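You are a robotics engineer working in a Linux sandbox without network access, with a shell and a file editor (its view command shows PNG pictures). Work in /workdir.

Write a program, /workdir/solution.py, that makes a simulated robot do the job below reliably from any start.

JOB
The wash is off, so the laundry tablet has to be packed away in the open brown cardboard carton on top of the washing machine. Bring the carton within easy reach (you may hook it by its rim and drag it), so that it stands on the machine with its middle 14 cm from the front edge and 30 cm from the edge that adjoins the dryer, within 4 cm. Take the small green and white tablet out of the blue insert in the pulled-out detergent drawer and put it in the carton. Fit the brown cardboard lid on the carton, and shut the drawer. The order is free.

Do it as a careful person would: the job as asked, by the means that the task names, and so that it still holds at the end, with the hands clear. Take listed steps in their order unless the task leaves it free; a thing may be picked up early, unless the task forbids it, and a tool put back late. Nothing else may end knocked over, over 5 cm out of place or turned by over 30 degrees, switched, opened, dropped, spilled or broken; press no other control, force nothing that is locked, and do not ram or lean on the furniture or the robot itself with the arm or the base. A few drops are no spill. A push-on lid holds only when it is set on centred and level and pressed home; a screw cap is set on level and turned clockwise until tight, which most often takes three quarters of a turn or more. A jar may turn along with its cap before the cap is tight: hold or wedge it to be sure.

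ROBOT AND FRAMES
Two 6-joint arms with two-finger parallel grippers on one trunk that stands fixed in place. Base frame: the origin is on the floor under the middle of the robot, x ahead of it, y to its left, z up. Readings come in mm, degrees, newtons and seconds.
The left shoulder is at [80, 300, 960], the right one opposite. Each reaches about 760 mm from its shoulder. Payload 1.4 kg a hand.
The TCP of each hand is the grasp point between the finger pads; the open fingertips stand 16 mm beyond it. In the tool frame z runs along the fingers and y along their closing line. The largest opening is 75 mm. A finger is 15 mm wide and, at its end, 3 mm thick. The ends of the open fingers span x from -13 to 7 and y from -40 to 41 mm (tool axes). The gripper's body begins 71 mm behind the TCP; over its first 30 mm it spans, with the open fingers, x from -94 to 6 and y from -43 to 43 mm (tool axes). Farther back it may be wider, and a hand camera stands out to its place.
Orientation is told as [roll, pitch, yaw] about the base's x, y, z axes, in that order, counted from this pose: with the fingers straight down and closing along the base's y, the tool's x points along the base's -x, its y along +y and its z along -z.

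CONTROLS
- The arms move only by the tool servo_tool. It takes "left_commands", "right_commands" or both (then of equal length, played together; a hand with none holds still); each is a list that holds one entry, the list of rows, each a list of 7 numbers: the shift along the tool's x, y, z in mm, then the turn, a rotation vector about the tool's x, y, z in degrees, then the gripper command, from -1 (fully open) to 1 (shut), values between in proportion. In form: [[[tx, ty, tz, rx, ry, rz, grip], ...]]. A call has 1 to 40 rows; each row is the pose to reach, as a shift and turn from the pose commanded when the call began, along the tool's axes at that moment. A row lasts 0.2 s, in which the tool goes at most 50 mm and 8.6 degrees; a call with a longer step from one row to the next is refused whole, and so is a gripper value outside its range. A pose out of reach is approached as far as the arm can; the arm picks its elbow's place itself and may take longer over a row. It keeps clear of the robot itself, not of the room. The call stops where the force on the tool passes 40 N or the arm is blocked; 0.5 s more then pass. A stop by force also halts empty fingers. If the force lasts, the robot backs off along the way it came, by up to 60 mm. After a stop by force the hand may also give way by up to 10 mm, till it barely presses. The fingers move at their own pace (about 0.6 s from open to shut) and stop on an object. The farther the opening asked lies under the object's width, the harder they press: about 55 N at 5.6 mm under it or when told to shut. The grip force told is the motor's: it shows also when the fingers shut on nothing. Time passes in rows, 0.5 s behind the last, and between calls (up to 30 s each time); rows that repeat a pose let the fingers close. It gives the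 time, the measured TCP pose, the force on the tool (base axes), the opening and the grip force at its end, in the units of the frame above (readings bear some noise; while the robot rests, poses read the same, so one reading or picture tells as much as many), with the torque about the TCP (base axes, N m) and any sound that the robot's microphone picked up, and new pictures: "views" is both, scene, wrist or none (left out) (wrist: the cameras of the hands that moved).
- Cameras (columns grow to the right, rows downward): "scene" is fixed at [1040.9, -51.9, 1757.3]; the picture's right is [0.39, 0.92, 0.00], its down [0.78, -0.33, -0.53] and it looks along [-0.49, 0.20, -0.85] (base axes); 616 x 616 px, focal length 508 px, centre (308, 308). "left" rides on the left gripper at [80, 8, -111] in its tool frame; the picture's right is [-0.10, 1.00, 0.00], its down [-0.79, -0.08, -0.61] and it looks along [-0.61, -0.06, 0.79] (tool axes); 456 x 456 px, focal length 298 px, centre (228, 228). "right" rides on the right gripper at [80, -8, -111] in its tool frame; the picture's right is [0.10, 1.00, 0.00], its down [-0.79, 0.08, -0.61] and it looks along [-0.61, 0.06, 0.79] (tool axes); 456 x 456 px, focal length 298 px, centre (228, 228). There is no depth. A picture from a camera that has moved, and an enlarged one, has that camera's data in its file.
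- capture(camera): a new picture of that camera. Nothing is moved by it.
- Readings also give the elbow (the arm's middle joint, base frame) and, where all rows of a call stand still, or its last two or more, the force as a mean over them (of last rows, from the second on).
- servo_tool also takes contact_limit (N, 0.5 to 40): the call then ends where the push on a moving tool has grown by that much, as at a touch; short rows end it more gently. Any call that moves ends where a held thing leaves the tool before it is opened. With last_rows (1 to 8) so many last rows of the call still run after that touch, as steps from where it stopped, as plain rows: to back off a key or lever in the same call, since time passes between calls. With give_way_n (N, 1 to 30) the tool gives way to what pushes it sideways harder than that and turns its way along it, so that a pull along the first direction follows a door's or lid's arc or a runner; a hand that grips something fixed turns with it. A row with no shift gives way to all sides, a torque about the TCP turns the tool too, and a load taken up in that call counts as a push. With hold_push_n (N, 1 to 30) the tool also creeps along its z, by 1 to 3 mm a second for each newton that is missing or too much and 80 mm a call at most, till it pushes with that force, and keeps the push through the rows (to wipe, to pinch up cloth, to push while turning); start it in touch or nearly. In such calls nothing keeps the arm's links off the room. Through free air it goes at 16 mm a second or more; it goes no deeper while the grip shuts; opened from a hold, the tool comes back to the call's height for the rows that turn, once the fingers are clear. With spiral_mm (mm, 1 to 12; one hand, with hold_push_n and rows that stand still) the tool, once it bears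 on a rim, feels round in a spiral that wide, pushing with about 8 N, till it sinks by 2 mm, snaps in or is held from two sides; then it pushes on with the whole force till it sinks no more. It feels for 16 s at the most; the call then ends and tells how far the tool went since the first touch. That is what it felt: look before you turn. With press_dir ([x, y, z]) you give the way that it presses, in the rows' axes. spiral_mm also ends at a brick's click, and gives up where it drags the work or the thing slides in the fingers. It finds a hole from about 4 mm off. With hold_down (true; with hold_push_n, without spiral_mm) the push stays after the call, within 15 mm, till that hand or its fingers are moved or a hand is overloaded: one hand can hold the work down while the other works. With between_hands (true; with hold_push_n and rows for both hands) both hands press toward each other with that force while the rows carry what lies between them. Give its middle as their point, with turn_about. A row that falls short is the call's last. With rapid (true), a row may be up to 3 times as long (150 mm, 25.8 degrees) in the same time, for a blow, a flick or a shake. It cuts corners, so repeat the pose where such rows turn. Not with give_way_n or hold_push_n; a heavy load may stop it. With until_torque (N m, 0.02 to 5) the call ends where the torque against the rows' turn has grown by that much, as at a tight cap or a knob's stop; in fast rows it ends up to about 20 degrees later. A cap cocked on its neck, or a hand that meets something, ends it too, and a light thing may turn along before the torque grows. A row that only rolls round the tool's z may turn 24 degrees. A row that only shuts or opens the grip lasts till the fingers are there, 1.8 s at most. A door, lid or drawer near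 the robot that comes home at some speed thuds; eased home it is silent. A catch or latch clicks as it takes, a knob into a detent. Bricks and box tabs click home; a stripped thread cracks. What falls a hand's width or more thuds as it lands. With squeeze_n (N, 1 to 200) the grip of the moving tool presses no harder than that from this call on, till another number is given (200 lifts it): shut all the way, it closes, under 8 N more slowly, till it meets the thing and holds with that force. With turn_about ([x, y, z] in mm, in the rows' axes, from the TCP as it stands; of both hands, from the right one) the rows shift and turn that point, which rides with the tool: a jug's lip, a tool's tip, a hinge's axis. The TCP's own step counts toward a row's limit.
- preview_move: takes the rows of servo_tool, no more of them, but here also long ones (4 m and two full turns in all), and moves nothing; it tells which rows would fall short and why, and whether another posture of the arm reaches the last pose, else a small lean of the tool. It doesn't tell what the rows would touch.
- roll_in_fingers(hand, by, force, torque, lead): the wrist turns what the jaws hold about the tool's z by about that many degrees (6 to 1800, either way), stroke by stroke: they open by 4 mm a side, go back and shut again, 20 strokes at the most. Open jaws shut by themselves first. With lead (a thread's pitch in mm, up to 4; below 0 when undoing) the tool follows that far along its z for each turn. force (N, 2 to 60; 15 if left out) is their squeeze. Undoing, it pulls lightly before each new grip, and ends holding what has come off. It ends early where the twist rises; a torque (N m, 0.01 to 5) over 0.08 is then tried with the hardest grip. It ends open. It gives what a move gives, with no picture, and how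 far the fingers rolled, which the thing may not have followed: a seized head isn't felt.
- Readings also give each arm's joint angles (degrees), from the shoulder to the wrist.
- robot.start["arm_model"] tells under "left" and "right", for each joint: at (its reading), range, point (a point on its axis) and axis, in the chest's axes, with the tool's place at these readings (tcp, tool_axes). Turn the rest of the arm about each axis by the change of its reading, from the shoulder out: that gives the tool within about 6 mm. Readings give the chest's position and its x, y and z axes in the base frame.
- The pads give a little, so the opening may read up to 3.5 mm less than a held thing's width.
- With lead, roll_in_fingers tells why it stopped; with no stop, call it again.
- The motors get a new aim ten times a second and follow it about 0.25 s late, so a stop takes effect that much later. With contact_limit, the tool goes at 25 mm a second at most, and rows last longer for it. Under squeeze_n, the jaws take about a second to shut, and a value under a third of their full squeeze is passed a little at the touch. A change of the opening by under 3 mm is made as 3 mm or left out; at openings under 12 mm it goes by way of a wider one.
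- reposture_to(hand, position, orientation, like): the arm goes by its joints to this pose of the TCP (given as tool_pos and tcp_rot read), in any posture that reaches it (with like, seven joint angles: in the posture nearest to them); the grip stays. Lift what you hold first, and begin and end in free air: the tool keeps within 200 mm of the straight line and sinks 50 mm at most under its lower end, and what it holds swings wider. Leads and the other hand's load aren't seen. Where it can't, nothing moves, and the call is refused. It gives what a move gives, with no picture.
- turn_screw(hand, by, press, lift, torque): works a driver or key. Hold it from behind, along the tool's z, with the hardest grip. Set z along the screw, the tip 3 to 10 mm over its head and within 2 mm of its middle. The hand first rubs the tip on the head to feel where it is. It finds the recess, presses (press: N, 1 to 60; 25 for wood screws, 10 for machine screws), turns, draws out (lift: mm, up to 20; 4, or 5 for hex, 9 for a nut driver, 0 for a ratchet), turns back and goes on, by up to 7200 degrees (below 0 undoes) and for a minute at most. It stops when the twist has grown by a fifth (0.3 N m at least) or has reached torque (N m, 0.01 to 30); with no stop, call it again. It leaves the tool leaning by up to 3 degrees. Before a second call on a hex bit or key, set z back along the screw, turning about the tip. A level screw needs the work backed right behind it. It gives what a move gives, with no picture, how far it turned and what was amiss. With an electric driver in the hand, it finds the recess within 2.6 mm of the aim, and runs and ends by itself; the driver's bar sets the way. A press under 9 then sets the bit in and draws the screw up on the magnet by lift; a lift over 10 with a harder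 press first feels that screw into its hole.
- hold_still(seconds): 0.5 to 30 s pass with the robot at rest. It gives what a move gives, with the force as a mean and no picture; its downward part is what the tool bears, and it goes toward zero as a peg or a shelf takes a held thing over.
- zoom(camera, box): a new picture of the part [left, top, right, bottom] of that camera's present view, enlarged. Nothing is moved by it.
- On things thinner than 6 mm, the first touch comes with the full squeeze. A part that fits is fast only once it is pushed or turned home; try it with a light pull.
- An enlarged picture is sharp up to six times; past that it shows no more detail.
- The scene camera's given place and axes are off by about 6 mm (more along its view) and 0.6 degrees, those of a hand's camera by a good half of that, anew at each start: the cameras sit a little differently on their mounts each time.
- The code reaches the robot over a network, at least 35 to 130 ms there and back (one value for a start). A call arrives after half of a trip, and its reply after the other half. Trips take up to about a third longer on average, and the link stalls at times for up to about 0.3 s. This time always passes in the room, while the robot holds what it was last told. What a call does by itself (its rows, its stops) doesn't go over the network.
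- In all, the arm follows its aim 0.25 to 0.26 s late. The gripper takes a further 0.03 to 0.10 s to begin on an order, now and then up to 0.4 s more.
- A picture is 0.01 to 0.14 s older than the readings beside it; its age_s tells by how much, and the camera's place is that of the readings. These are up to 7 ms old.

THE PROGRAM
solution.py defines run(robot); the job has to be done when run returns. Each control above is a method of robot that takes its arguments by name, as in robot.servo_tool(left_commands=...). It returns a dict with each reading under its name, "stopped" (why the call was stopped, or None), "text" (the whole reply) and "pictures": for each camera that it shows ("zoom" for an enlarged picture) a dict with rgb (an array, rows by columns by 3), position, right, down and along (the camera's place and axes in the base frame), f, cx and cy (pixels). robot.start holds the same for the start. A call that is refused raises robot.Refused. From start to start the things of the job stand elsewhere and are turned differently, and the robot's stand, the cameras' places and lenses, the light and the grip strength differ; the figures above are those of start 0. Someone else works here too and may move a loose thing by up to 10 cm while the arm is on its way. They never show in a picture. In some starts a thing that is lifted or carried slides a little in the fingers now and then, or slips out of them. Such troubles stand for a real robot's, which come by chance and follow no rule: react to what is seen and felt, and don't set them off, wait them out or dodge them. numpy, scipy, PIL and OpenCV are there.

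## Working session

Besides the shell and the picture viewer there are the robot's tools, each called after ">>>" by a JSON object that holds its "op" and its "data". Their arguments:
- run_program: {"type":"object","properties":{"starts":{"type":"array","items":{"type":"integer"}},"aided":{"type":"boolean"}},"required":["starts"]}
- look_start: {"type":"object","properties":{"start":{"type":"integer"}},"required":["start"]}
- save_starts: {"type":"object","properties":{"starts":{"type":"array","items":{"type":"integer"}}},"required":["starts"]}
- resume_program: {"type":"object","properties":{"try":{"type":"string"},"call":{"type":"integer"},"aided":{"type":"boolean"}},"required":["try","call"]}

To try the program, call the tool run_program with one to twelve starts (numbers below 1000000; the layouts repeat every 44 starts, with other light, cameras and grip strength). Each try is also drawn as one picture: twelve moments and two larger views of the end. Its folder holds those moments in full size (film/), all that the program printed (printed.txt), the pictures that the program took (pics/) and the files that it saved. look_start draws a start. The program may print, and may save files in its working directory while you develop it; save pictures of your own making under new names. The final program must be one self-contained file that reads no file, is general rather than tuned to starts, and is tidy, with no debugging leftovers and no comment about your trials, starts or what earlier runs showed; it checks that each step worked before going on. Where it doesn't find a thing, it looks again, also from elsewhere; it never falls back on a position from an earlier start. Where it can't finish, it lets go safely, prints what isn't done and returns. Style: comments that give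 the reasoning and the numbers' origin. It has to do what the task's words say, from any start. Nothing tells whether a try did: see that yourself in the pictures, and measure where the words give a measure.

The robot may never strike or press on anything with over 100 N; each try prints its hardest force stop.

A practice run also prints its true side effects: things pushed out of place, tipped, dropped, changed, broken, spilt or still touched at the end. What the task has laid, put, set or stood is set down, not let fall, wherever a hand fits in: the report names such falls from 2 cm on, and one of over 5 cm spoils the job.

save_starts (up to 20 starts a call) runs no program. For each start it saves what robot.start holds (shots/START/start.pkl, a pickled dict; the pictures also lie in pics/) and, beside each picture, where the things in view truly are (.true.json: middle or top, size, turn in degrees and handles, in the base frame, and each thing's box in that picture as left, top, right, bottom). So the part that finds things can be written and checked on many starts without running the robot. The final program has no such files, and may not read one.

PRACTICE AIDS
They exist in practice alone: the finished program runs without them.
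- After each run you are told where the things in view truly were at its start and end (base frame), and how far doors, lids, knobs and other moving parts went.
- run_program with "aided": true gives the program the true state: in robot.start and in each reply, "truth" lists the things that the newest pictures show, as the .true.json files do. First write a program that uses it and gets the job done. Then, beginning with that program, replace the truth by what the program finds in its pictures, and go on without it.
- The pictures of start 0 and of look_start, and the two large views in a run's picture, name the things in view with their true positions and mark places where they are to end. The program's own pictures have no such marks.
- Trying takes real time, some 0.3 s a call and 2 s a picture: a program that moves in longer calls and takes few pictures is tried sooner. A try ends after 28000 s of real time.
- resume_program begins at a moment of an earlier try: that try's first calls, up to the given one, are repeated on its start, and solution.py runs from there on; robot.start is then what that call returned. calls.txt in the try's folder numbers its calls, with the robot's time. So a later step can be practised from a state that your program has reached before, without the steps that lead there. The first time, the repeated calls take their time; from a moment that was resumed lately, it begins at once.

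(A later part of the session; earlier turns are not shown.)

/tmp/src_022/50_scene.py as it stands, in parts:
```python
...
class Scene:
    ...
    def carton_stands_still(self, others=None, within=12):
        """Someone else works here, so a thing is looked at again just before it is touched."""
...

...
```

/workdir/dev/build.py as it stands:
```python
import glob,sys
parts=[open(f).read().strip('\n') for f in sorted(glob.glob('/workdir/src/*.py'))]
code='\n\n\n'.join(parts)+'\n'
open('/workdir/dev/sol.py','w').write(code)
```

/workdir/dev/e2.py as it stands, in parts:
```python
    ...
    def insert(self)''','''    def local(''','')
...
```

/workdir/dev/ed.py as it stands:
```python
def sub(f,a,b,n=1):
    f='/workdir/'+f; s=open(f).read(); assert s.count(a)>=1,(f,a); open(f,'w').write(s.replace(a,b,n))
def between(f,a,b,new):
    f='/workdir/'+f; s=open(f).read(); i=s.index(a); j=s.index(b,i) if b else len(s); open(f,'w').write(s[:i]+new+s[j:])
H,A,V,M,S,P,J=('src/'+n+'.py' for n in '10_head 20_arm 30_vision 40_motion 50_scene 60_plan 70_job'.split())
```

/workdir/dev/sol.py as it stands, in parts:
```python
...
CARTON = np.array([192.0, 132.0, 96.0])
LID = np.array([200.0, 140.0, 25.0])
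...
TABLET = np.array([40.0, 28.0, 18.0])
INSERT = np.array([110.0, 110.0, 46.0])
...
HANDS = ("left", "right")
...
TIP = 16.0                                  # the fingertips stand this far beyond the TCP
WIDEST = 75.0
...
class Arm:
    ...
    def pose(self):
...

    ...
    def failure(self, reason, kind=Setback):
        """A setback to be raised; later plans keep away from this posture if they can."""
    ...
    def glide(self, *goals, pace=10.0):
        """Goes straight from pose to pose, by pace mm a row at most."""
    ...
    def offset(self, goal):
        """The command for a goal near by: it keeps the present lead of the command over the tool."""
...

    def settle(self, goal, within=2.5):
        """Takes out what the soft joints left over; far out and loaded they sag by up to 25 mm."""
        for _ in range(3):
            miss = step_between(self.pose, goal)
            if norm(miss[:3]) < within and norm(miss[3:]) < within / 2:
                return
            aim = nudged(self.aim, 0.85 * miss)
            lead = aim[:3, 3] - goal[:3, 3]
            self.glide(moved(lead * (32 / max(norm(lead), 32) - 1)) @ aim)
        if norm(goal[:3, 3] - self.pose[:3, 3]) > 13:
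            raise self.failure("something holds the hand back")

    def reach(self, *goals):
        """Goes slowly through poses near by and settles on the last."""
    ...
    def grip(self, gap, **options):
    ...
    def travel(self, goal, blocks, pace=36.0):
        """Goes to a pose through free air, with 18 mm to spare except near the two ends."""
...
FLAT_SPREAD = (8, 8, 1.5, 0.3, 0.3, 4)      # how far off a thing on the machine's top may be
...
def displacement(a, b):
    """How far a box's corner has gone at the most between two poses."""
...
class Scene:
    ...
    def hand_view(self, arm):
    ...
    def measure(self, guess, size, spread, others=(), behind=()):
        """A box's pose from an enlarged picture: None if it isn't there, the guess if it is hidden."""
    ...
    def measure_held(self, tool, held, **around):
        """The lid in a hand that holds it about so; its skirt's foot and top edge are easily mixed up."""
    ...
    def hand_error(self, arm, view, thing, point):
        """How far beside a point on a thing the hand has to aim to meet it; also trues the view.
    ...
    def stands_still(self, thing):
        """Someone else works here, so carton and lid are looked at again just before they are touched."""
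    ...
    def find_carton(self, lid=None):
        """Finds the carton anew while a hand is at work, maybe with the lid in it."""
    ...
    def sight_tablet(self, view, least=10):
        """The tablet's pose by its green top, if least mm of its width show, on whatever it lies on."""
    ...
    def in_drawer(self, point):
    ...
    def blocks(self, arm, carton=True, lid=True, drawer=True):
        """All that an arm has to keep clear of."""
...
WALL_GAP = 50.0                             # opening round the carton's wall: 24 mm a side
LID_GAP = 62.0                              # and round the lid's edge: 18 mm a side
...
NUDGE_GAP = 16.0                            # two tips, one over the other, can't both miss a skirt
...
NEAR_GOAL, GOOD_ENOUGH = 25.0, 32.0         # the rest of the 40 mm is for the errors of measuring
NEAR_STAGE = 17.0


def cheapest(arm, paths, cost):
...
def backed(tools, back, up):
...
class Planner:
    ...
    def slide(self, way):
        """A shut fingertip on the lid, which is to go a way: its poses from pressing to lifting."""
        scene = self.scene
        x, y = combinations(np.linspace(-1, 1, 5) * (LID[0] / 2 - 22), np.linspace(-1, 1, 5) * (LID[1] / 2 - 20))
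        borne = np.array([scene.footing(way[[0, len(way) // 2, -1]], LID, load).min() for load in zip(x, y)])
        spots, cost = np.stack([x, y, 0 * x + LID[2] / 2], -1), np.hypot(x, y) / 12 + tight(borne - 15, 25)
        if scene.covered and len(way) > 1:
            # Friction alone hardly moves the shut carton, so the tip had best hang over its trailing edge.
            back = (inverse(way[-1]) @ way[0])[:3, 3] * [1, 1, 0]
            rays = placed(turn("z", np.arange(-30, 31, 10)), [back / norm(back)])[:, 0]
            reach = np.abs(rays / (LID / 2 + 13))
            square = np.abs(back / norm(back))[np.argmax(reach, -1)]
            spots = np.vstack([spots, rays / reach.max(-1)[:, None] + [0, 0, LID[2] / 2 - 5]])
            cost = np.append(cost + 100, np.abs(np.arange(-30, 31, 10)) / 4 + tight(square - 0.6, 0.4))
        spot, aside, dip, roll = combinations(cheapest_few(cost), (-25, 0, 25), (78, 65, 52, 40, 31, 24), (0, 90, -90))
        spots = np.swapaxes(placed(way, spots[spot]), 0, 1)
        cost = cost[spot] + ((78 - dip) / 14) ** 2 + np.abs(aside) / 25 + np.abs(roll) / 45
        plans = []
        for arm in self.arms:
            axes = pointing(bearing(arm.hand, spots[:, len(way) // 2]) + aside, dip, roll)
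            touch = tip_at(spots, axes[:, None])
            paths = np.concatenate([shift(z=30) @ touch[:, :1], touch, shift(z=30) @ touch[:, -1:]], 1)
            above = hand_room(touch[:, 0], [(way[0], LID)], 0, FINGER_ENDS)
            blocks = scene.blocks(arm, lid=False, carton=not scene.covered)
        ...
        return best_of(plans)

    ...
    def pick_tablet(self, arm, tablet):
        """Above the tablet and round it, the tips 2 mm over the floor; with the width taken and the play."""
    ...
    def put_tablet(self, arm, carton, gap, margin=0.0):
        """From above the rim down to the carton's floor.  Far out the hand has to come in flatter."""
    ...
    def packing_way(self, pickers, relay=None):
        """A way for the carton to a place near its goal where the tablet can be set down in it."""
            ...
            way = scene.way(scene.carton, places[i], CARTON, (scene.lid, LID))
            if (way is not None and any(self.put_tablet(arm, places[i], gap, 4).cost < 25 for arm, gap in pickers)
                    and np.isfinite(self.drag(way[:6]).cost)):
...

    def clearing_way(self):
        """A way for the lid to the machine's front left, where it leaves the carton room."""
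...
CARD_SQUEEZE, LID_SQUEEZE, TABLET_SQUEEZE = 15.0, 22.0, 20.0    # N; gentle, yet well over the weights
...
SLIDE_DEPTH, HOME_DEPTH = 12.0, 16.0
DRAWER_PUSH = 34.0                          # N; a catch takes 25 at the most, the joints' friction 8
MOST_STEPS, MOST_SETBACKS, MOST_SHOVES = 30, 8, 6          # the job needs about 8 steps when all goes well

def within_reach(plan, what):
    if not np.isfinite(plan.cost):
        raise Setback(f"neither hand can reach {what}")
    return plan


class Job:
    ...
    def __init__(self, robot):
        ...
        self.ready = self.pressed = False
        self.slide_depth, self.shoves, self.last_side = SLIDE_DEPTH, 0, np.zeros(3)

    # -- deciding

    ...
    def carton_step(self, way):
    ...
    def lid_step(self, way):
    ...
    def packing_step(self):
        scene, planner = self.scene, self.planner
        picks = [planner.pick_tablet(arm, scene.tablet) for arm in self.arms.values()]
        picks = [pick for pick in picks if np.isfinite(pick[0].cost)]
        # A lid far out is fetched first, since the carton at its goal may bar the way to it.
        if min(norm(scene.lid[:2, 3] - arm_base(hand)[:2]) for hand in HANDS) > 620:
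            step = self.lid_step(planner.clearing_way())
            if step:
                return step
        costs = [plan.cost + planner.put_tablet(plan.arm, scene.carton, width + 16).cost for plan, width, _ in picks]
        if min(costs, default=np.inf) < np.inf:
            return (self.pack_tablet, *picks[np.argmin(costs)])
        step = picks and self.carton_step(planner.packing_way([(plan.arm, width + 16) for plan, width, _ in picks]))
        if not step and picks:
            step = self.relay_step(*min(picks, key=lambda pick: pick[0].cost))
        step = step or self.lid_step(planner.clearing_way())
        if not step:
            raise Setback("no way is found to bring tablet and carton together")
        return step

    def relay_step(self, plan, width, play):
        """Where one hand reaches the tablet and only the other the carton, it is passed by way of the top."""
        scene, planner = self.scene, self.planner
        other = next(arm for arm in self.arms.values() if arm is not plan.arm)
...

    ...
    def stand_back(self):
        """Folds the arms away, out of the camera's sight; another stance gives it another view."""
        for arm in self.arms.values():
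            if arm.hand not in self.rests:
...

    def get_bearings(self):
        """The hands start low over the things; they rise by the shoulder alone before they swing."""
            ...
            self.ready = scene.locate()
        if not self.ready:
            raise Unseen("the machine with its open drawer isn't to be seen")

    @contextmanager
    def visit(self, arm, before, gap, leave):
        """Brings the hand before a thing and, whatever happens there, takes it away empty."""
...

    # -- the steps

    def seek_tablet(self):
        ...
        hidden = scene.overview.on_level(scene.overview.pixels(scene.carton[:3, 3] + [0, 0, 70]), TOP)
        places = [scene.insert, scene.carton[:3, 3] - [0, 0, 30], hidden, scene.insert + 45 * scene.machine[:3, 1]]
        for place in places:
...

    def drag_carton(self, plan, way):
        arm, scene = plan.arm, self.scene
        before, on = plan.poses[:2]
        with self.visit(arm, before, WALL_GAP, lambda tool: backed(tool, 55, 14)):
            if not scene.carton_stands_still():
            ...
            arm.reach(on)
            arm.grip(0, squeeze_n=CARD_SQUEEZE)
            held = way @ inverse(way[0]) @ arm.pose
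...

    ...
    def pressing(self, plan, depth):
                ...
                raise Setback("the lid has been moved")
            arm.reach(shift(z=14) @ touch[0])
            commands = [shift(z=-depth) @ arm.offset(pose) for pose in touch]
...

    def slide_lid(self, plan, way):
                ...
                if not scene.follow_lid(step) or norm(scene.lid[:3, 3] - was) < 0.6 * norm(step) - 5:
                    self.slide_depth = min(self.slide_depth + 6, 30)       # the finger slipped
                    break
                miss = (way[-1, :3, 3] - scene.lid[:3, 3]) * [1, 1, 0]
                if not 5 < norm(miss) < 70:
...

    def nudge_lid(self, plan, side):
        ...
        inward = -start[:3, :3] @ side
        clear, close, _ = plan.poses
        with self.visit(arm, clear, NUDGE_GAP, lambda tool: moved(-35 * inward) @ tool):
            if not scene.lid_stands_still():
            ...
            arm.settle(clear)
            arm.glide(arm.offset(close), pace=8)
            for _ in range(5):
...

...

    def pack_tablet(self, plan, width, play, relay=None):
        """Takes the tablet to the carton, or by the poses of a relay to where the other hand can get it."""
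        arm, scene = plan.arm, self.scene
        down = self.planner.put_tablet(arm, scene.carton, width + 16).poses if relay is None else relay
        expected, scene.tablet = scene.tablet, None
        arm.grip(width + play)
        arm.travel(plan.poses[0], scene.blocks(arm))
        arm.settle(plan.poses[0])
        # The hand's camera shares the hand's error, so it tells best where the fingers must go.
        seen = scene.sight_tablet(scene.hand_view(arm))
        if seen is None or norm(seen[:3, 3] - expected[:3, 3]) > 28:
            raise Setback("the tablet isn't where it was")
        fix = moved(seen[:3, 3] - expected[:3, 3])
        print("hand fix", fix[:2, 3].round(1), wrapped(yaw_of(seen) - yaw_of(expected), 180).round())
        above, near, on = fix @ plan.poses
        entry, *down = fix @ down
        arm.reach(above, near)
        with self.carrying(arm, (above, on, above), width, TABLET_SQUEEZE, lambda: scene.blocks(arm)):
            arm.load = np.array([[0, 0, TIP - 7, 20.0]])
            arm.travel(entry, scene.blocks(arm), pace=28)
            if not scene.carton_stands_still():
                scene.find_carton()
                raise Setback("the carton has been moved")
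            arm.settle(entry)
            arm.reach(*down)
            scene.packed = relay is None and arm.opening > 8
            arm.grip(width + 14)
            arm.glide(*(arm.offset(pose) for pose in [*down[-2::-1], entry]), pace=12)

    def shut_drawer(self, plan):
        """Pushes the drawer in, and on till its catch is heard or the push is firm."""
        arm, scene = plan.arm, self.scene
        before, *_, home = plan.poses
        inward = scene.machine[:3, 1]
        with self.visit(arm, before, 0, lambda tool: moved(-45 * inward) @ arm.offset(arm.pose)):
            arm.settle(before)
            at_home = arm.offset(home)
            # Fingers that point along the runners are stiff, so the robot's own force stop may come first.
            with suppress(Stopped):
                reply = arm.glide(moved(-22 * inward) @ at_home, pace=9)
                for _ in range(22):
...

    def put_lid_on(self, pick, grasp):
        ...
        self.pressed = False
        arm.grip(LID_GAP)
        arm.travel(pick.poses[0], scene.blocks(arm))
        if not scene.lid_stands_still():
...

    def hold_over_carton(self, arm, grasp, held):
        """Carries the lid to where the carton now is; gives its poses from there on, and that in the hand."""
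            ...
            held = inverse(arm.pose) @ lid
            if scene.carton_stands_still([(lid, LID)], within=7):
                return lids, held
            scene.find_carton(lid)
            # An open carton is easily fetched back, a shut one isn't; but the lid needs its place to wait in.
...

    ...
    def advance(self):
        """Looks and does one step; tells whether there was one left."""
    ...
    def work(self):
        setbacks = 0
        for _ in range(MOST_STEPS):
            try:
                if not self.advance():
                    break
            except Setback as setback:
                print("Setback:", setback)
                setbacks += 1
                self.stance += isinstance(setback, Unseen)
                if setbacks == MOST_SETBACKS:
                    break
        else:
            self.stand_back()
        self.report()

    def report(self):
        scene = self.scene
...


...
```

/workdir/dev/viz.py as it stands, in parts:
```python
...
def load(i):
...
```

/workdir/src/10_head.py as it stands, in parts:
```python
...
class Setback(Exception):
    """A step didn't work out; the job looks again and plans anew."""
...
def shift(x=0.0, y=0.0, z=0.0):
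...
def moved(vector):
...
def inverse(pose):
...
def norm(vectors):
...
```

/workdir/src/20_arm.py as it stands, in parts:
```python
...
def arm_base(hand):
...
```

```bash
cd /workdir/dev; cat > e3.py <<'EOF'
from ed import *
sub(J,'''        self.slide_depth, self.shoves, self.last_side = SLIDE_DEPTH, 0, np.zeros(3)
''','''        self.slide_depth, self.shoves, self.last_side = SLIDE_DEPTH, 0, np.zeros(3)
        self.errand = None                  # while something is carried: how to put it back
''')
between(J,'''        picks = [planner.pick_tablet(arm, scene.tablet)''','''    def relay_step''','''        picks = [planner.pick_tablet(arm, scene.tablet) for arm in self.arms.values()]
        picks.sort(key=lambda pick: pick[0].cost)
        picks = [pick for pick in picks if pick[0].cost < picks[0][0].cost + 25]
        # A lid far out is fetched first, since the carton at its goal may bar the way to it.
        if min(norm(scene.lid[:2, 3] - arm_base(hand)[:2]) for hand in HANDS) > 620:
            step = self.lid_step(planner.clearing_way())
            if step:
                return step
        if not picks:
            raise Setback("neither hand can reach the tablet")
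        puts = [planner.put_tablet(plan.arm, scene.carton, width + 16).cost for plan, width, _ in picks]
        direct = (self.pack_tablet, *picks[np.argmin(puts)]) if min(puts) < np.inf else None
        # Where the hand would be cramped in the carton, that is first brought nearer.
        step = direct if min(puts) < ROOMY else None
        step = (step or self.carton_step(planner.packing_way([(plan.arm, width + 16) for plan, width, _ in picks]))
                or direct or self.relay_step(*picks[0]) or self.lid_step(planner.clearing_way()))
        if not step:
            raise Setback("no way is found to bring tablet and carton together")
        return step

''')
between(J,'''    @contextmanager
    def visit(''','''    # -- the steps''','''    def approach(self, plan, gap, thing):
        """Brings the hand before a thing; gives the plan's poses as it has to aim them to meet that."""
        arm, scene = plan.arm, self.scene
        arm.grip(gap)
        arm.travel(plan.poses[0], scene.blocks(arm))
        if not scene.stands_still(thing):
            raise Setback(f"the {thing} has been moved")
        arm.settle(plan.poses[0])
        return moved(scene.hand_error(arm, scene.hand_view(arm), thing, plan.poses[1, :3, 3])) @ plan.poses

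    @contextmanager
    def visit(self, plan, gap, thing, leave):
        """Approaches a thing and, whatever happens there, takes the hand away empty."""
        arm, poses = plan.arm, self.approach(plan, gap, thing)
        try:
            yield poses
        finally:
            if arm.gap != gap:
                arm.grip(gap)
            arm.glide(leave(arm.aim), pace=15)

    def take(self, arm, poses, width, squeeze, blocks):
        """Takes a thing by the poses (before, on, lifted), and notes how to put it back."""
        before, on, lifted = poses
        gap = arm.gap
        arm.reach(before)
        before = arm.aim
        try:
            arm.reach(on)
            on, lifted = arm.aim, arm.offset(lifted)
            arm.grip(0, squeeze_n=squeeze)
            if abs(arm.opening - width) > 7:
                raise arm.failure("the fingers missed")
            arm.glide(lifted)
        except Setback:
            arm.grip(gap)
            arm.glide(before)
            raise
        arm.trail = [arm.aim]
        self.errand = arm, gap, (before, on, lifted), blocks

    def end_errand(self, done=True):
        """After a setback the hand goes back the way it came, and what it holds goes back to its place."""
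        arm, gap, (before, on, lifted), blocks = self.errand
        if not done:
            trail, arm.trail = arm.trail, []
            arm.glide(*trail[::-1], arm.aim if not trail else trail[0], pace=20)
        if arm.holding:
            arm.travel(lifted, blocks(), pace=25)
            arm.glide(on)
            arm.grip(gap)
            arm.glide(before)
        self.errand, arm.load = None, arm.load[:0]

''')
sub(J,"places = [scene.insert, scene.carton[:3, 3] - [0, 0, 30], hidden, scene.insert + 45 * scene.machine[:3, 1]]",
"insert = scene.insert[:3, 3] - [0, 0, INSERT[2] / 2]\n        places = [insert, scene.carton[:3, 3] - [0, 0, 30], hidden, insert + 45 * scene.machine[:3, 1]]")
between(J,'''        before, on = plan.poses[:2]
''','''            arm.grip(0, squeeze_n=CARD_SQUEEZE)''','''        with self.visit(plan, WALL_GAP, "carton", lambda tool: backed(tool, 55, 14)) as (before, on, *_):
            arm.reach(before, on)
''')
between(J,'''        arm, scene = plan.arm, self.scene
        before, *touch, _ = plan.poses
''','''            arm.reach(shift(z=14) @ touch[0])''','''        arm = plan.arm
        with self.visit(plan, 0, "lid", lambda tool: shift(z=depth + 34) @ tool) as (_, *touch, _):
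''')
sub(J,'''                    self.slide_depth = min(self.slide_depth + 6, 30)       # the finger slipped
                    break
''','''                    self.slide_depth = min(self.slide_depth + 6, 30)
                    raise arm.failure("the finger has slipped on the lid")
''')
between(J,'''        clear, close, _ = plan.poses
''','''            arm.glide(arm.offset(close), pace=8)''','''        with self.visit(plan, NUDGE_GAP, "lid", lambda tool: moved(-35 * inward) @ tool) as (clear, close, _):
            arm.reach(clear)
''')
between(J,'''    @contextmanager
    def carrying(''','''    def shut_drawer''','''    def pack_tablet(self, plan, width, play, relay=None):
        """Takes the tablet to the carton, or by the poses of a relay to where the other hand can get it."""
        arm, scene = plan.arm, self.scene
        above, near, on = self.approach_tablet(plan, width + play)
        self.take(arm, (near, on, above), width, TABLET_SQUEEZE, lambda: scene.blocks(arm))
        arm.load = np.array([[0, 0, TIP - 7, 20.0]])
        if relay is None:
            entry, *down = self.hold_tablet_over_carton(arm, width + 16)
        else:
            entry, *down = relay
            arm.travel(entry, scene.blocks(arm), pace=28)
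        arm.reach(entry)
        arm.glide(*(arm.offset(pose) for pose in down), pace=8)
        arm.settle(down[-1], within=4, at_worst=22)         # the tablet may meet the floor early
        scene.packed = relay is None and arm.holding
        arm.grip(width + 14)
        arm.glide(*(arm.offset(pose) for pose in [*down[-2::-1], entry]), pace=12)
        self.end_errand()

    def approach_tablet(self, plan, gap):
        """Like approach.  The insert tells the hand's error, height included, and then the tablet its place."""
        arm, scene = plan.arm, self.scene
        expected, scene.tablet = scene.tablet[:3, 3], None
        arm.grip(gap)
        arm.travel(plan.poses[0], scene.blocks(arm))
        arm.settle(plan.poses[0])
        view = scene.hand_view(arm)
        # Without the insert the height is in doubt, so the fingertips go down till they touch.
        fix = scene.hand_error(arm, view, "insert", expected) if scene.in_drawer(expected) else np.array([0, 0, -5.0])
        seen, whole = scene.sight_tablet(view, 4), scene.sight_tablet(view, TABLET[1] - 4)
        if seen is None or norm(seen[:3, 3] - expected) > 28:
            raise arm.failure("the tablet isn't where it was")
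        print("tablet off", (seen[:3, 3] - expected).round(1), whole is not None)
        return moved(fix + (0 if whole is None else whole[:3, 3] - expected)) @ plan.poses

    def hold_tablet_over_carton(self, arm, gap):
        """Carries the tablet to where the carton now is; gives the poses from there to its floor."""
        scene = self.scene
        for _ in range(3):
            plan = self.planner.put_tablet(arm, scene.carton, gap)
            if plan.cost > 2 * ROOMY:
                break
            arm.travel(plan.poses[0], scene.blocks(arm), pace=28)
            if scene.stands_still("carton"):
                arm.settle(plan.poses[0])
                return moved(scene.hand_error(arm, scene.hand_view(arm), "carton", plan.poses[2, :3, 3])) @ plan.poses
            scene.find_carton()
        raise Setback("the carton has been moved too far to put the tablet in")

''')
between(J,'''        before, *_, home = plan.poses
        inward''','''            at_home = ''','''        inward = scene.machine[:3, 1]
        with self.visit(plan, 0, "drawer", lambda tool: moved(-45 * inward) @ arm.offset(arm.pose)) as (before, *_, home):
            arm.reach(before)
''')
between(J,'''        arm.grip(LID_GAP)
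''','''    def hold_over_carton''','''        poses = self.approach(pick, LID_GAP, "lid")
        self.take(arm, poses, LID[2], LID_SQUEEZE, lambda: scene.blocks(arm, lid=False))
        lid = scene.measure_held(pick.poses[1] @ inverse(poses[1]) @ arm.pose, inverse(grasps[grasp]),
                                 others=[(scene.carton, CARTON)])
        lids, held = self.hold_lid_over_carton(arm, grasp, inverse(arm.pose) @ lid)
        _, down, drawn, level = lids @ inverse(held)
        arm.reach(shift(z=24) @ down)
        arm.glide(*(arm.offset(pose) for pose in (down, drawn, level)), pace=5)
        arm.grip(WIDEST)
        arm.trail = []
        arm.glide(moved(50 * lids[-1, :3, :3] @ outs[grasp]) @ arm.aim, pace=8)
        scene.lid = lids[-1]
        self.end_errand()

''')
sub(J,"def hold_over_carton(","def hold_lid_over_carton(")
sub(J,'''            if scene.carton_stands_still([(lid, LID)], within=7):
                return lids, held
''','''            now = scene.measure(scene.carton, CARTON, FLAT_SPREAD, [(lid, LID)])
            if now is not None and displacement(now, scene.carton) < 7:
                return lids, held
''')
sub(J,'''        if not self.ready:
            self.get_bearings()
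        self.stand_back()
''','''        if not self.ready:
            self.get_bearings()
        self.stand_back()
''')
sub(J,'''        """Folds the arms away, out of the camera's sight; another stance gives it another view."""
''','''        """Folds the empty arms away, out of the camera's sight; another stance gives it another view."""
        if self.errand:
            self.end_errand(done=False)
''')
between(J,'''        setbacks = 0
''','''    def report''','''        setbacks = 0
        for _ in range(MOST_STEPS):
            try:
                if setbacks == MOST_SETBACKS or not self.advance():
                    break
            except Setback as setback:
                print("Setback:", setback)
                setbacks += 1
                self.stance += isinstance(setback, Unseen)
        if self.ready:
            with suppress(Setback):
                self.stand_back()
        self.report()

''')
sub(J,'''            trail, arm.trail = arm.trail, []
            arm.glide(*trail[::-1], arm.aim if not trail else trail[0], pace=20)
''','''            trail, arm.trail = arm.trail, []
            arm.glide(arm.aim, *trail[::-1], pace=20)
''')
sub(J,"MOST_STEPS, MOST_SETBACKS, MOST_SHOVES = 30, 8, 6 ","MOST_STEPS, MOST_SETBACKS, MOST_SHOVES = 30, 8, 6 ")
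sub(M,"def settle(self, goal, within=2.5):","def settle(self, goal, within=2.5, at_worst=13.0):")
sub(M,"self.pose[:3, 3]) > 13:","self.pose[:3, 3]) > at_worst:")
sub(P,'''NEAR_STAGE = 17.0
''','''NEAR_STAGE = 17.0
ROOMY = 16.0                                # a plan that costs less has about half its margins to spare
''')
sub(P,"paths = np.concatenate([shift(z=30) @ touch[:, :1], touch, shift(z=30) @ touch[:, -1:]], 1)","paths = np.concatenate([shift(z=40) @ touch[:, :1], touch, shift(z=30) @ touch[:, -1:]], 1)")
sub(P,"places[i], gap, 4).cost < 25 for arm","places[i], gap, 3).cost < ROOMY + 4 for arm")
EOF
python3 e3.py; python3 build.py
(OMP_NUM_THREADS=1 python3 plansim.py 'range(0,44,2)' > /tmp/a.txt & OMP_NUM_THREADS=1 python3 plansim.py 'range(1,44,2)' > /tmp/b.txt; wait); sort -n /tmp/a.txt /tmp/b.txt | sed 's/ q\[[^]]*\]//g; s/ | drawer.*//; s/ carton.* M\[/ M[/' | cut -c1-250; grep -c FAIL /tmp/a.txt /tmp/b.txt
```

```text
0 3s M[404. -58.] | drag 11 (165,241,-14) l c2 dip33 | pick w40+20 l c10 dip76 put l c10 dip65
1 2s M[454.  -8.] | drag 11 (165,240,66) l c6 dip27 | pick w40+20 l c10 dip76 put l c6 dip58
2 3s M[ 554. -108.] | drag 11 (-27,177,-67) l c6 dip33 | pick w28+20 r c10 dip58 put r c12 dip52
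3 3s M[404. -58.] | pick w40+20 l c10 dip76 put l c13 dip52
4 3s M[504. -58.] | drag 11 (133,241,-65) l c2 dip39 | pick w40+20 l c14 dip58 put l c8 dip52
5 3s M[593.  38.] | slide 11 (-40,190,-50) r c30 dip31 | drag 11 (190,229,24) r c3 dip27 | pick w40+15 r c19 dip46 put r c6 dip58
6 2s M[404. -58.] | drag 11 (197,465,-19) l c2 dip33 | pick w40+20 l c10 dip76 put l c9 dip58
7 2s M[454.  -8.] | drag 11 (165,240,6) l c3 dip27 | pick w40+20 l c10 dip76 put l c12 dip58
8 2s M[454.  -8.] | pick w40+20 l c10 dip76 put l c6 dip58
9 2s M[504.  42.] | drag 11 (69,462,-8) l c6 dip27 | pick w40+20 l c11 dip70 put l c9 dip52
10 2s M[454.  -8.] | drag 11 (165,240,56) l c2 dip45 | pick w40+20 l c10 dip76 put l c5 dip58
11 3s M[454.  -8.] | drag 11 (197,304,43) l c8 dip27 | pick w40+20 l c10 dip76 put l c10 dip52
12 2s M[404. -58.] | pick w40+20 l c10 dip76 put l c11 dip58
13 3s M[ 504. -108.] | drag 6 (202,416,-10) l c4 dip33 | drag 11 (101,466,-39) l c2 dip33 | pick w40+15 l c20 dip46 put l c6 dip58
14 2s M[593.  38.] | slide 11 (-20,170,-64) r c15 dip40 | pick w40+15 r c19 dip46 put r c10 dip58
15 2s M[593.  38.] | slide 11 (-60,230,58) r c26 dip31 | pick w40+15 r c19 dip46 put r c9 dip52
16 3s M[ 454. -108.] | drag 11 (134,466,2) l c6 dip27 | pick w40+20 l c15 dip58 put l c12 dip58
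17 2s M[ 454. -108.] | drag 11 (166,242,9) l c6 dip27 | pick w40+20 l c15 dip58 put l c12 dip58
18 2s M[404. 142.] | drag 11 (165,236,-83) l c2 dip39 | pick w28+26 l c8 dip76 put l c3 dip58
19 2s M[404. 142.] | drag 11 (165,236,-33) l c2 dip39 | pick w28+26 l c8 dip76 put l c4 dip58
20 2s M[404.  42.] | drag 11 (229,303,8) l c3 dip21 | pick w40+20 l c9 dip88 put l c12 dip52
21 2s M[468. 315.] | drag 11 (261,367,-62) l c3 dip33 | pick w40+20 l c9 dip88 put l c7 dip52
22 2s M[404. 142.] | drag 11 (165,236,35) l c2 dip39 | pick w28+26 l c8 dip76 put l c6 dip65
23 2s M[404.  42.] | drag 11 (165,239,-88) l c2 dip33 | pick w40+20 l c9 dip88 put l c3 dip58
24 2s M[454.  -8.] | drag 11 (165,240,-62) l c2 dip33 | pick w40+20 l c10 dip76 put l c7 dip52
25 2s M[454.  -8.] | drag 11 (197,240,-83) l c7 dip27 | pick w40+20 l c10 dip76 put l c10 dip52
26 3s M[ 554. -108.] | drag 11 (-27,177,-33) l c3 dip27 | pick w28+20 r c10 dip58 put r c7 dip52
27 1s M[468. 315.] | pick w40+20 l c9 dip88 put l c3 dip58
28 2s M[404. -58.] | drag 11 (165,241,12) l c2 dip33 | pick w40+20 l c10 dip76 put l c8 dip58
29 1s M[468. 315.] | pick w40+20 l c9 dip88 put l c7 dip52
30 2s M[404. -58.] | drag 11 (165,241,44) l c3 dip27 | pick w40+20 l c10 dip76 put l c3 dip58
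31 3s M[454.  -8.] | pick w40+20 l c10 dip76 put l c15 dip52
32 2s M[ 454. -108.] | pick w40+20 l c15 dip58 put l c15 dip52
33 2s M[404. -58.] | drag 11 (165,241,42) l c2 dip39 | pick w40+20 l c10 dip76 put l c3 dip58
34 2s M[404.  42.] | drag 11 (165,239,-28) l c2 dip45 | pick w40+20 l c9 dip88 put l c10 dip58
35 2s M[ 454. -108.] | drag 11 (166,242,-78) l c2 dip39 | pick w40+20 l c15 dip58 put l c8 dip52
36 2s M[404. -58.] | drag 11 (197,241,31) l c4 dip33 | pick w40+20 l c10 dip76 put l c6 dip58
37 2s M[ 454. -108.] | pick w40+20 l c15 dip58 put l c10 dip52
38 2s M[ 454. -108.] | drag 11 (166,210,41) l c5 dip33 | pick w40+20 l c15 dip58 put l c10 dip52
39 3s M[454. -58.] | pick w40+20 l c12 dip70 put l c12 dip52
40 3s M[504. -58.] | drag 11 (133,241,42) l c5 dip33 | pick w40+20 l c14 dip58 put l c8 dip52
41 3s M[ 504. -108.] | drag 11 (101,178,23) l c4 dip33 | pick w40+15 l c20 dip46 put l c8 dip52
42 2s M[454.  -8.] | drag 11 (197,240,-51) l c7 dip27 | pick w40+20 l c10 dip76 put l c10 dip52
43 2s M[454.  -8.] | drag 11 (165,240,51) l c3 dip27 | pick w40+20 l c10 dip76 put l c6 dip58
/tmp/a.txt:0
/tmp/b.txt:0
```

```bash
cd /workdir/dev; python3 - <<'EOF'
from ed import *
sub(J,"            if plan.cost > 2 * ROOMY:\n","            if not np.isfinite(plan.cost):\n")
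EOF
python3 build.py; python3 -m pyflakes sol.py 2>&1 | head; python3 -c "import sol"
```

```text
python3.13: No module named pyflakes
```

>>> {"op": "run_program", "data": {"starts": [3,14,38,13], "aided": true}}

```text
start 3: the program ran to its end; ended at 197 s after 149 calls; force stops 0; side effects: none; picture: runs/024_start3/film.png
truly, at the start (base frame, mm): keepsake box middle [672.0, 358.0, 898.0], turned 8.0 degrees; washing machine top top [590.0, 260.0, 850.0], turned -90.0 degrees; laundry tablet middle [404.0, -58.0, 754.0], turned -90.0 degrees; keepsake box lid middle [392.0, 199.0, 862.0], turned 73.0 degrees; washing machine detergent drawer middle [404.0, -83.0, 763.0], slid to 170.0 (shut 0.0, open 170.0); detergent insert middle [404.0, -58.0, 766.0], turned 0.0 degrees; washing machine programme dial middle [582.0, 19.0, 779.0], turned to 0.0 degrees (shut 0.0, open 300.0)
truly, at the end (base frame, mm): keepsake box middle [672.0, 358.0, 898.0], turned 8.0 degrees; washing machine top top [590.0, 260.0, 850.0], turned -90.0 degrees; laundry tablet middle [376.0, -79.0, 754.0], turned -82.0 degrees; keepsake box lid middle [392.0, 199.0, 862.0], turned 73.0 degrees; washing machine detergent drawer middle [404.0, -83.0, 763.0], slid to 170.0 (shut 0.0, open 170.0); detergent insert middle [401.0, -61.0, 766.0], turned 6.0 degrees
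truly, parts that move: washing machine detergent drawer slides from 0 (shut) to 170 (open) mm: 170 at the start, 169.3 to 170 on the way, 170 at the end; washing machine programme dial turns from 0 (shut) to 300 (open) degrees: 0 at the start, 0 to 0 on the way, 0 at the end; washing machine door turns from 0 (shut) to 125 (open) degrees: 0 at the start, 0 to 0 on the way, 0 at the end; washing machine start key slides from 0 (shut) to 2 (open) mm: -0 at the start, -0 to -0 on the way, -0 at the end; washing machine power key slides from 0 (shut) to 2 (open) mm: -0 at the start, -0 to -0 on the way, -0 at the end
[10] C(267,419,8) L(-14,259,73) carton[-0.9, 3.3, 0.0, 0.2] lid[-2.2, 2.3, 0.5, -0.0] tablet[0.7, -1.2, 0.0, -0.9] -> pack_tablet left c12 dip76 0s
fix insert 0.78 [  5. -24.   2.]
tablet off [-3.8  3.7  0. ] True
Setback: the carton has been moved too far to put the tablet in
[31] C(267,419,8) L(-14,259,73) carton[-1.1, 3.5, 0.0, 0.1] lid[-2.2, 2.3, 0.5, -0.0] tablet[1.3, -1.3, 0.0, 0.1] -> pack_tablet left c16 dip64 0s
fix insert 0.86 [  3. -27.   6.]
tablet off [-2.6  3.9  0. ] True
Setback: the carton has been moved too far to put the tablet in
[53] C(267,419,8) L(-13,258,73) carton[-1.1, 3.5, 0.0, 0.1] lid[-2.0, 2.0, 0.5, 0.0] tablet[1.7, -0.8, 0.0, -0.3] -> pack_tablet left c15 dip82 0s
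fix insert 0.8 [ 17. -28.  -6.]
tablet off [-13.3  13.5   0. ] True
Setback: something holds the hand back
[69] C(267,419,8) L(-14,258,73) carton[-1.1, 3.4, 0.0, 0.1] lid[-2.2, 2.3, 0.5, 0.0] tablet[0.8, -1.2, 0.0, 0.4] -> pack_tablet left c16 dip67 0s
fix insert 0.87 [ 11. -39.   7.]
tablet off [-9.1 15.2  0. ] False
Setback: something holds the hand back
[82] C(267,419,8) L(-14,258,73) carton[-1.1, 3.5, 0.0, 0.1] lid[-2.1, 2.2, 0.5, -0.0] tablet[1.6, -1.1, 0.0, -0.2] -> pack_tablet left c21 dip62 0s
fix insert 0.47 [ 10. -24.  13.]
Setback: the tablet isn't where it was
[91] C(267,419,8) L(-14,258,73) carton[-1.1, 3.4, 0.0, 0.1] lid[-2.1, 2.2, 0.5, -0.0] tablet[1.6, -1.2, 0.0, -0.1] -> pack_tablet left c23 dip77 0s
fix insert 0.78 [ 17. -38.   2.]
tablet off [-14.7  17.9   0. ] True
Setback: the carton has been moved too far to put the tablet in
[112] C(267,419,8) L(-14,258,73) carton[-1.1, 3.4, 0.0, 0.1] lid[-2.2, 2.2, 0.5, -0.0] tablet[1.7, -0.7, 0.0, -0.2] -> pack_tablet left c20 dip77 0s
fix insert 0.81 [ 10. -26.  -4.]
tablet off [-6.8  4.5  0. ] True
Setback: the carton has been moved too far to put the tablet in
[134] C(267,419,8) L(-14,258,73) carton[-1.1, 3.4, 0.0, 0.1] lid[-2.1, 2.1, 0.5, 0.0] tablet[0.7, 1.2, 0.0, -0.4] -> pack_tablet left c20 dip77 0s
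fix insert 0.8 [ 11. -27.  -4.]
tablet off [-7.1  3.9  0. ] True
Setback: something holds the hand back
Not done: the tablet isn't in the carton; the drawer isn't shut; the lid isn't home; the carton isn't in its place

start 14: the program ran to its end; ended at 128 s after 116 calls; force stops 0; side effects: none; picture: runs/024_start14/film.png
truly, at the start (base frame, mm): keepsake box middle [615.0, -346.0, 898.0], turned -158.0 degrees; washing machine top top [686.0, -318.0, 850.0], turned 135.0 degrees; laundry tablet middle [593.0, 38.0, 754.0], turned 135.0 degrees; keepsake box lid middle [741.0, -141.0, 862.0], turned 161.0 degrees; washing machine detergent drawer middle [575.0, 56.0, 763.0], slid to 170.0 (shut 0.0, open 170.0); laundry soap bar middle [400.0, -343.0, 864.0], turned 135.0 degrees; washing machine power key middle [350.0, -325.0, 775.0], slid to -0.0 (shut 0.0, open 2.0); washing machine start key middle [389.0, -286.0, 775.0], slid to -0.0 (shut 0.0, open 2.0); washing machine programme dial middle [521.0, -142.0, 779.0], turned to 0.0 degrees (shut 0.0, open 300.0); detergent insert middle [593.0, 38.0, 766.0], turned -135.0 degrees
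truly, at the end (base frame, mm): keepsake box middle [615.0, -346.0, 898.0], turned -158.0 degrees; washing machine top top [686.0, -318.0, 850.0], turned 135.0 degrees; laundry tablet middle [585.0, 43.0, 754.0], turned 144.0 degrees; keepsake box lid middle [719.0, -79.0, 862.0], turned 153.0 degrees; washing machine detergent drawer middle [575.0, 56.0, 763.0], slid to 170.0 (shut 0.0, open 170.0); laundry soap bar middle [400.0, -343.0, 864.0], turned 135.0 degrees; washing machine start key middle [389.0, -286.0, 775.0], slid to -0.0 (shut 0.0, open 2.0); tumble dryer programme dial middle [170.0, -464.0, 779.0], turned to 0.0 degrees (shut 0.0, open 210.0); washing machine programme dial middle [521.0, -142.0, 779.0], turned to 0.0 degrees (shut 0.0, open 300.0)
truly, parts that move: washing machine detergent drawer slides from 0 (shut) to 170 (open) mm: 170 at the start, 170 to 170 on the way, 170 at the end; washing machine power key slides from 0 (shut) to 2 (open) mm: -0 at the start, -0 to -0 on the way, -0 at the end; washing machine start key slides from 0 (shut) to 2 (open) mm: -0 at the start, -0 to -0 on the way, -0 at the end; washing machine programme dial turns from 0 (shut) to 300 (open) degrees: 0 at the start, 0 to 0 on the way, 0 at the end; tumble dryer programme dial turns from 0 (shut) to 210 (open) degrees: 0 at the start, 0 to 0 on the way, 0 at the end; washing machine door turns from 0 (shut) to 125 (open) degrees: 0 at the start, 0 to 0 on the way, 0 at the end
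[10] C(253,288,-23) L(14,232,-64) carton[-0.0, -1.3, 0.0, 0.2] lid[1.9, 2.8, 0.5, -0.0] tablet[1.9, 4.3, 0.0, -0.0] -> slide_lid right c14 dip40 to (-20,170,-64) 0s
fix lid 0.87 [-2.  2.  2.]
Setback: the finger has slipped on the lid
[28] C(253,288,-23) L(13,232,-64) carton[-0.1, -1.4, 0.0, 0.2] lid[1.6, 3.0, 0.5, -0.0] tablet[1.9, 4.3, 0.0, -0.0] -> slide_lid right c14 dip40 to (-20,170,-64) 0s
fix lid 0.96 [-4.  0. -0.]
[51] C(253,288,-23) L(-15,172,-72) carton[-0.1, -1.5, 0.0, 0.2] lid[2.3, 3.5, 0.5, 0.5] tablet[1.9, 4.3, 0.0, 0.0] -> pack_tablet right c20 dip46 0s
fix insert 0.86 [-2.  8.  3.]
Setback: the tablet isn't where it was
[61] C(253,288,-23) L(-15,172,-72) carton[-0.1, -1.5, 0.0, 0.2] lid[2.3, 3.6, 0.5, 0.5] tablet[2.0, 4.3, 0.0, -0.0] -> pack_tablet right c22 dip52 0s
fix insert 0.82 [-2.  8.  3.]
tablet off [1.5 0.9 0. ] False
Setback: the carton has been moved too far to put the tablet in
[81] C(253,288,-23) L(-15,172,-72) carton[-0.1, -1.4, 0.0, 0.2] lid[2.3, 3.6, 0.5, 0.5] tablet[1.9, 3.9, 0.0, 0.1] -> pack_tablet right c26 dip52 0s
fix insert 0.89 [-3.  7.  3.]
tablet off [2.2 0.8 0. ] False
Setback: the carton has been moved too far to put the tablet in
Setback: no way is found to bring tablet and carton together
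Setback: no way is found to bring tablet and carton together
Setback: no way is found to bring tablet and carton together
Setback: no way is found to bring tablet and carton together
Not done: the tablet isn't in the carton; the drawer isn't shut; the lid isn't home; the carton isn't in its place

start 38: the program ran to its end; ended at 298 s after 216 calls; force stops 0; side effects: none; picture: runs/024_start38/film.png
truly, at the start (base frame, mm): keepsake box middle [766.0, 364.0, 898.0], turned 11.0 degrees; washing machine top top [640.0, 210.0, 850.0], turned -90.0 degrees; laundry tablet middle [454.0, -108.0, 754.0], turned -90.0 degrees; keepsake box lid middle [460.0, 246.0, 862.0], turned -6.0 degrees; washing machine detergent drawer middle [454.0, -133.0, 763.0], slid to 170.0 (shut 0.0, open 170.0); detergent insert middle [454.0, -108.0, 766.0], turned 0.0 degrees; washing machine programme dial middle [632.0, -31.0, 779.0], turned to 0.0 degrees (shut 0.0, open 300.0)
truly, at the end (base frame, mm): keepsake box middle [619.0, 102.0, 898.0], turned 54.0 degrees; laundry tablet middle [437.0, -85.0, 754.0], turned -71.0 degrees; keepsake box lid middle [460.0, 246.0, 862.0], turned -6.0 degrees; washing machine detergent drawer middle [454.0, -133.0, 763.0], slid to 169.9 (shut 0.0, open 170.0); detergent insert middle [440.0, -86.0, 766.0], turned 2.0 degrees
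truly, parts that move: washing machine detergent drawer slides from 0 (shut) to 170 (open) mm: 170 at the start, 169.8 to 170 on the way, 169.9 at the end; washing machine programme dial turns from 0 (shut) to 300 (open) degrees: 0 at the start, 0 to 0 on the way, 0 at the end; washing machine start key slides from 0 (shut) to 2 (open) mm: -0 at the start, -0 to -0 on the way, -0 at the end; washing machine power key slides from 0 (shut) to 2 (open) mm: -0 at the start, -0 to -0 on the way, -0 at the end; washing machine door turns from 0 (shut) to 125 (open) degrees: 0 at the start, 0 to 0 on the way, 0 at the end; washing machine drum turns from 0 (shut) to 360 (open) degrees: 0 at the start, 0 to 0 on the way, 0 at the end
ag_carton left c5 dip33 to (209,289,52) 0s
fix carton 0.87 [-6. -2. -9.]
[31] C(212,289,54) L(1,355,-6) carton[0.7, 0.9, 0.0, 0.1] lid[-3.0, 2.1, 0.5, -0.4] tablet[2.3, -0.5, 0.0, -0.4] -> drag_carton left c2 dip45 to (166,210,54) 0s
fix carton 0.93 [-2.  3. -7.]
[51] C(164,209,54) L(3,355,-6) carton[1.1, 0.6, 0.0, 0.4] lid[-0.8, 1.6, 0.5, 0.4] tablet[2.4, -0.6, 0.0, 0.4] -> pack_tablet left c16 dip58 0s
fix insert 0.83 [-5.  8.  2.]
tablet off [ 0.7 -0.4  0. ] True
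Setback: the carton has been moved too far to put the tablet in
[71] C(164,209,54) L(3,354,-6) carton[1.0, 0.6, 0.0, 0.4] lid[-0.7, 1.6, 0.5, 0.4] tablet[2.4, -0.1, 0.0, 1.0] -> pack_tablet left c15 dip58 0s
fix insert 0.83 [3. 6. 1.]
tablet off [-6.5  1.9  0. ] True
Setback: the carton has been moved too far to put the tablet in
[92] C(164,209,54) L(4,354,-6) carton[1.1, 0.6, 0.0, 0.3] lid[-0.7, 1.5, 0.5, 0.4] tablet[2.3, -0.2, 0.0, 0.5] -> pack_tablet left c16 dip58 0s
fix insert 0.83 [2. 6. 2.]
tablet off [-5.3  1.8  0. ] True
Setback: the carton has been moved too far to put the tablet in
[111] C(164,209,54) L(3,354,-6) carton[1.0, 0.6, 0.0, 0.4] lid[-0.8, 1.6, 0.5, 0.4] tablet[2.5, -0.9, 0.0, 0.4] -> pack_tablet left c17 dip58 0s
fix insert 0.83 [2. 6. 2.]
tablet off [-6.1  2.1  0. ] True
Setback: the carton has been moved too far to put the tablet in
[130] C(164,209,54) L(3,354,-6) carton[1.0, 0.6, 0.0, 0.3] lid[-0.7, 1.5, 0.5, 0.4] tablet[2.7, -0.6, 0.0, 0.1] -> pack_tablet left c16 dip52 0s
fix insert 0.88 [3. 6. 3.]
tablet off [-1.2  2.3  0. ] False
Setback: the carton has been moved too far to put the tablet in
[151] C(164,209,54) L(3,354,-6) carton[1.0, 0.6, 0.0, 0.4] lid[-0.8, 1.6, 0.5, 0.4] tablet[2.4, -0.6, 0.0, 0.2] -> pack_tablet left c14 dip58 0s
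fix insert 0.82 [2. 6. 2.]
tablet off [-6.1  2.   0. ] True
Setback: the carton has been moved too far to put the tablet in
[175] C(164,209,54) L(3,354,-6) carton[1.0, 0.6, 0.0, 0.3] lid[-0.8, 1.6, 0.5, 0.4] tablet[2.3, -0.2, 0.0, -0.3] -> pack_tablet left c18 dip58 0s
fix insert 0.82 [3. 6. 1.]
tablet off [-5.2  2.3  0. ] True
Setback: the carton has been moved too far to put the tablet in
[196] C(164,209,54) L(4,354,-6) carton[1.1, 0.6, 0.0, 0.3] lid[-0.7, 1.5, 0.5, 0.4] tablet[2.7, -0.1, 0.0, 0.3] -> pack_tablet left c17 dip52 0s
fix insert 0.88 [1. 4. 4.]
tablet off [4.  2.8 0. ] False
Setback: the carton has been moved too far to put the tablet in
Not done: the tablet isn't in the carton; the drawer isn't shut; the lid isn't home

start 13: the program ran to its end; ended at 288 s after 222 calls; force stops 0; side effects: none; picture: runs/024_start13/film.png
truly, at the start (base frame, mm): keepsake box middle [758.0, 208.0, 898.0], turned 20.0 degrees; washing machine top top [690.0, 210.0, 850.0], turned -90.0 degrees; laundry tablet middle [504.0, -108.0, 754.0], turned -90.0 degrees; keepsake box lid middle [509.0, 178.0, 862.0], turned 46.0 degrees; washing machine detergent drawer middle [504.0, -133.0, 763.0], slid to 170.0 (shut 0.0, open 170.0); detergent insert middle [504.0, -108.0, 766.0], turned 0.0 degrees; washing machine programme dial middle [682.0, -31.0, 779.0], turned to 0.0 degrees (shut 0.0, open 300.0)
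truly, at the end (base frame, mm): keepsake box middle [603.0, 355.0, 898.0], turned -40.0 degrees; washing machine top top [690.0, 210.0, 850.0], turned -90.0 degrees; laundry tablet middle [453.0, 41.0, 859.0], turned -97.0 degrees; keepsake box lid middle [509.0, 178.0, 862.0], turned 46.0 degrees; washing machine detergent drawer middle [504.0, -133.0, 763.0], slid to 170.0 (shut 0.0, open 170.0)
truly, parts that move: washing machine detergent drawer slides from 0 (shut) to 170 (open) mm: 170 at the start, 169.9 to 170 on the way, 170 at the end; washing machine programme dial turns from 0 (shut) to 300 (open) degrees: 0 at the start, 0 to 0 on the way, 0 at the end; washing machine start key slides from 0 (shut) to 2 (open) mm: -0 at the start, -0 to -0 on the way, -0 at the end; washing machine power key slides from 0 (shut) to 2 (open) mm: -0 at the start, -0 to -0 on the way, -0 at the end; washing machine drum turns from 0 (shut) to 360 (open) degrees: 0 at the start, 0 to 0 on the way, 0 at the end; washing machine door turns from 0 (shut) to 125 (open) degrees: 0 at the start, 0 to 0 on the way, 0 at the end
10) 0s
Setback: the carton has been moved
[18] C(299,363,20) L(4,286,46) carton[1.3, -0.7, 0.0, -0.2] lid[0.5, 0.0, 0.5, 0.3] tablet[2.3, -1.2, 0.0, 0.5] -> drag_carton left c7 dip21 to (200,414,-10) 0s
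fix carton 0.88 [ 2. -1.  9.]
[40] C(198,416,-10) L(4,286,46) carton[0.4, 0.3, 0.0, 0.2] lid[0.6, -0.0, 0.5, 0.3] tablet[2.1, -1.2, 0.0, -0.0] -> drag_carton left c2 dip39 to (101,466,-40) 0s
fix carton 0.96 [ 6. -3.  5.]
[61] C(100,463,-40) L(4,286,46) carton[2.8, -0.8, 0.0, -0.0] lid[0.7, -0.0, 0.5, 0.2] tablet[2.2, -1.2, 0.0, -0.3] -> pack_tablet left c20 dip46 0s
fix insert 0.68 [  3. -10.   9.]
Setback: the tablet isn't where it was
[70] C(100,462,-40) L(4,286,46) carton[3.1, -1.1, 0.0, 0.0] lid[0.8, -0.1, 0.5, 0.2] tablet[2.2, -1.1, 0.0, -0.2] -> pack_tablet left c22 dip52 0s
fix insert 0.78 [ 4. -8.  6.]
tablet off [ 6.2 -0.2  0. ] False
Setback: the carton has been moved too far to put the tablet in
[91] C(100,462,-40) L(4,286,46) carton[3.2, -1.1, 0.0, -0.0] lid[0.6, -0.0, 0.5, 0.3] tablet[2.6, -1.4, 0.0, 0.1] -> pack_tablet left c22 dip52 0s
fix insert 0.7 [  4. -10.   8.]
tablet off [11.2  1.1  0. ] False
Setback: the carton has been moved too far to put the tablet in
[113] C(100,462,-40) L(4,286,46) carton[3.3, -1.1, 0.0, -0.0] lid[0.5, 0.0, 0.5, 0.3] tablet[1.9, -1.4, 0.0, 0.6] -> pack_tablet right c15 dip72 0s
fix insert 0.79 [-1. 13.  8.]
tablet off [-1.5  0.1  0. ] True
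[134] C(100,462,-40) L(4,286,46) carton[3.0, -1.0, 0.0, 0.0] lid[0.6, -0.0, 0.5, 0.2] tablet[2.1, -0.9, 0.0, -0.7] -> pack_tablet left c3 dip64 0s
tablet off [-1.6 -8.   0. ] True
Setback: the carton has been moved too far to put the tablet in
[156] C(100,463,-40) L(4,286,46) carton[2.6, -0.7, 0.0, -0.1] lid[0.6, -0.0, 0.5, 0.2] tablet[2.2, -0.5, 0.0, -0.9] -> pack_tablet left c2 dip64 0s
tablet off [-2.  -8.1  0. ] True
Setback: the carton has been moved too far to put the tablet in
[179] C(100,463,-40) L(4,286,46) carton[3.0, -0.9, 0.0, -0.1] lid[1.0, -0.2, 0.5, 0.2] tablet[2.6, -0.9, 0.0, -0.1] -> pack_tablet left c2 dip64 0s
tablet off [-1.9 -8.5  0. ] True
Setback: the carton has been moved too far to put the tablet in
[203] C(99,463,-40) L(4,286,46) carton[2.3, -0.6, 0.0, -0.1] lid[0.7, -0.1, 0.5, 0.2] tablet[2.9, -0.7, 0.0, 0.1] -> pack_tablet left c2 dip64 0s
tablet off [-1.5 -9.   0. ] True
Setback: the carton has been moved too far to put the tablet in
Not done: the tablet isn't in the carton; the drawer isn't shut; the lid isn't home; the carton isn't in its place
```

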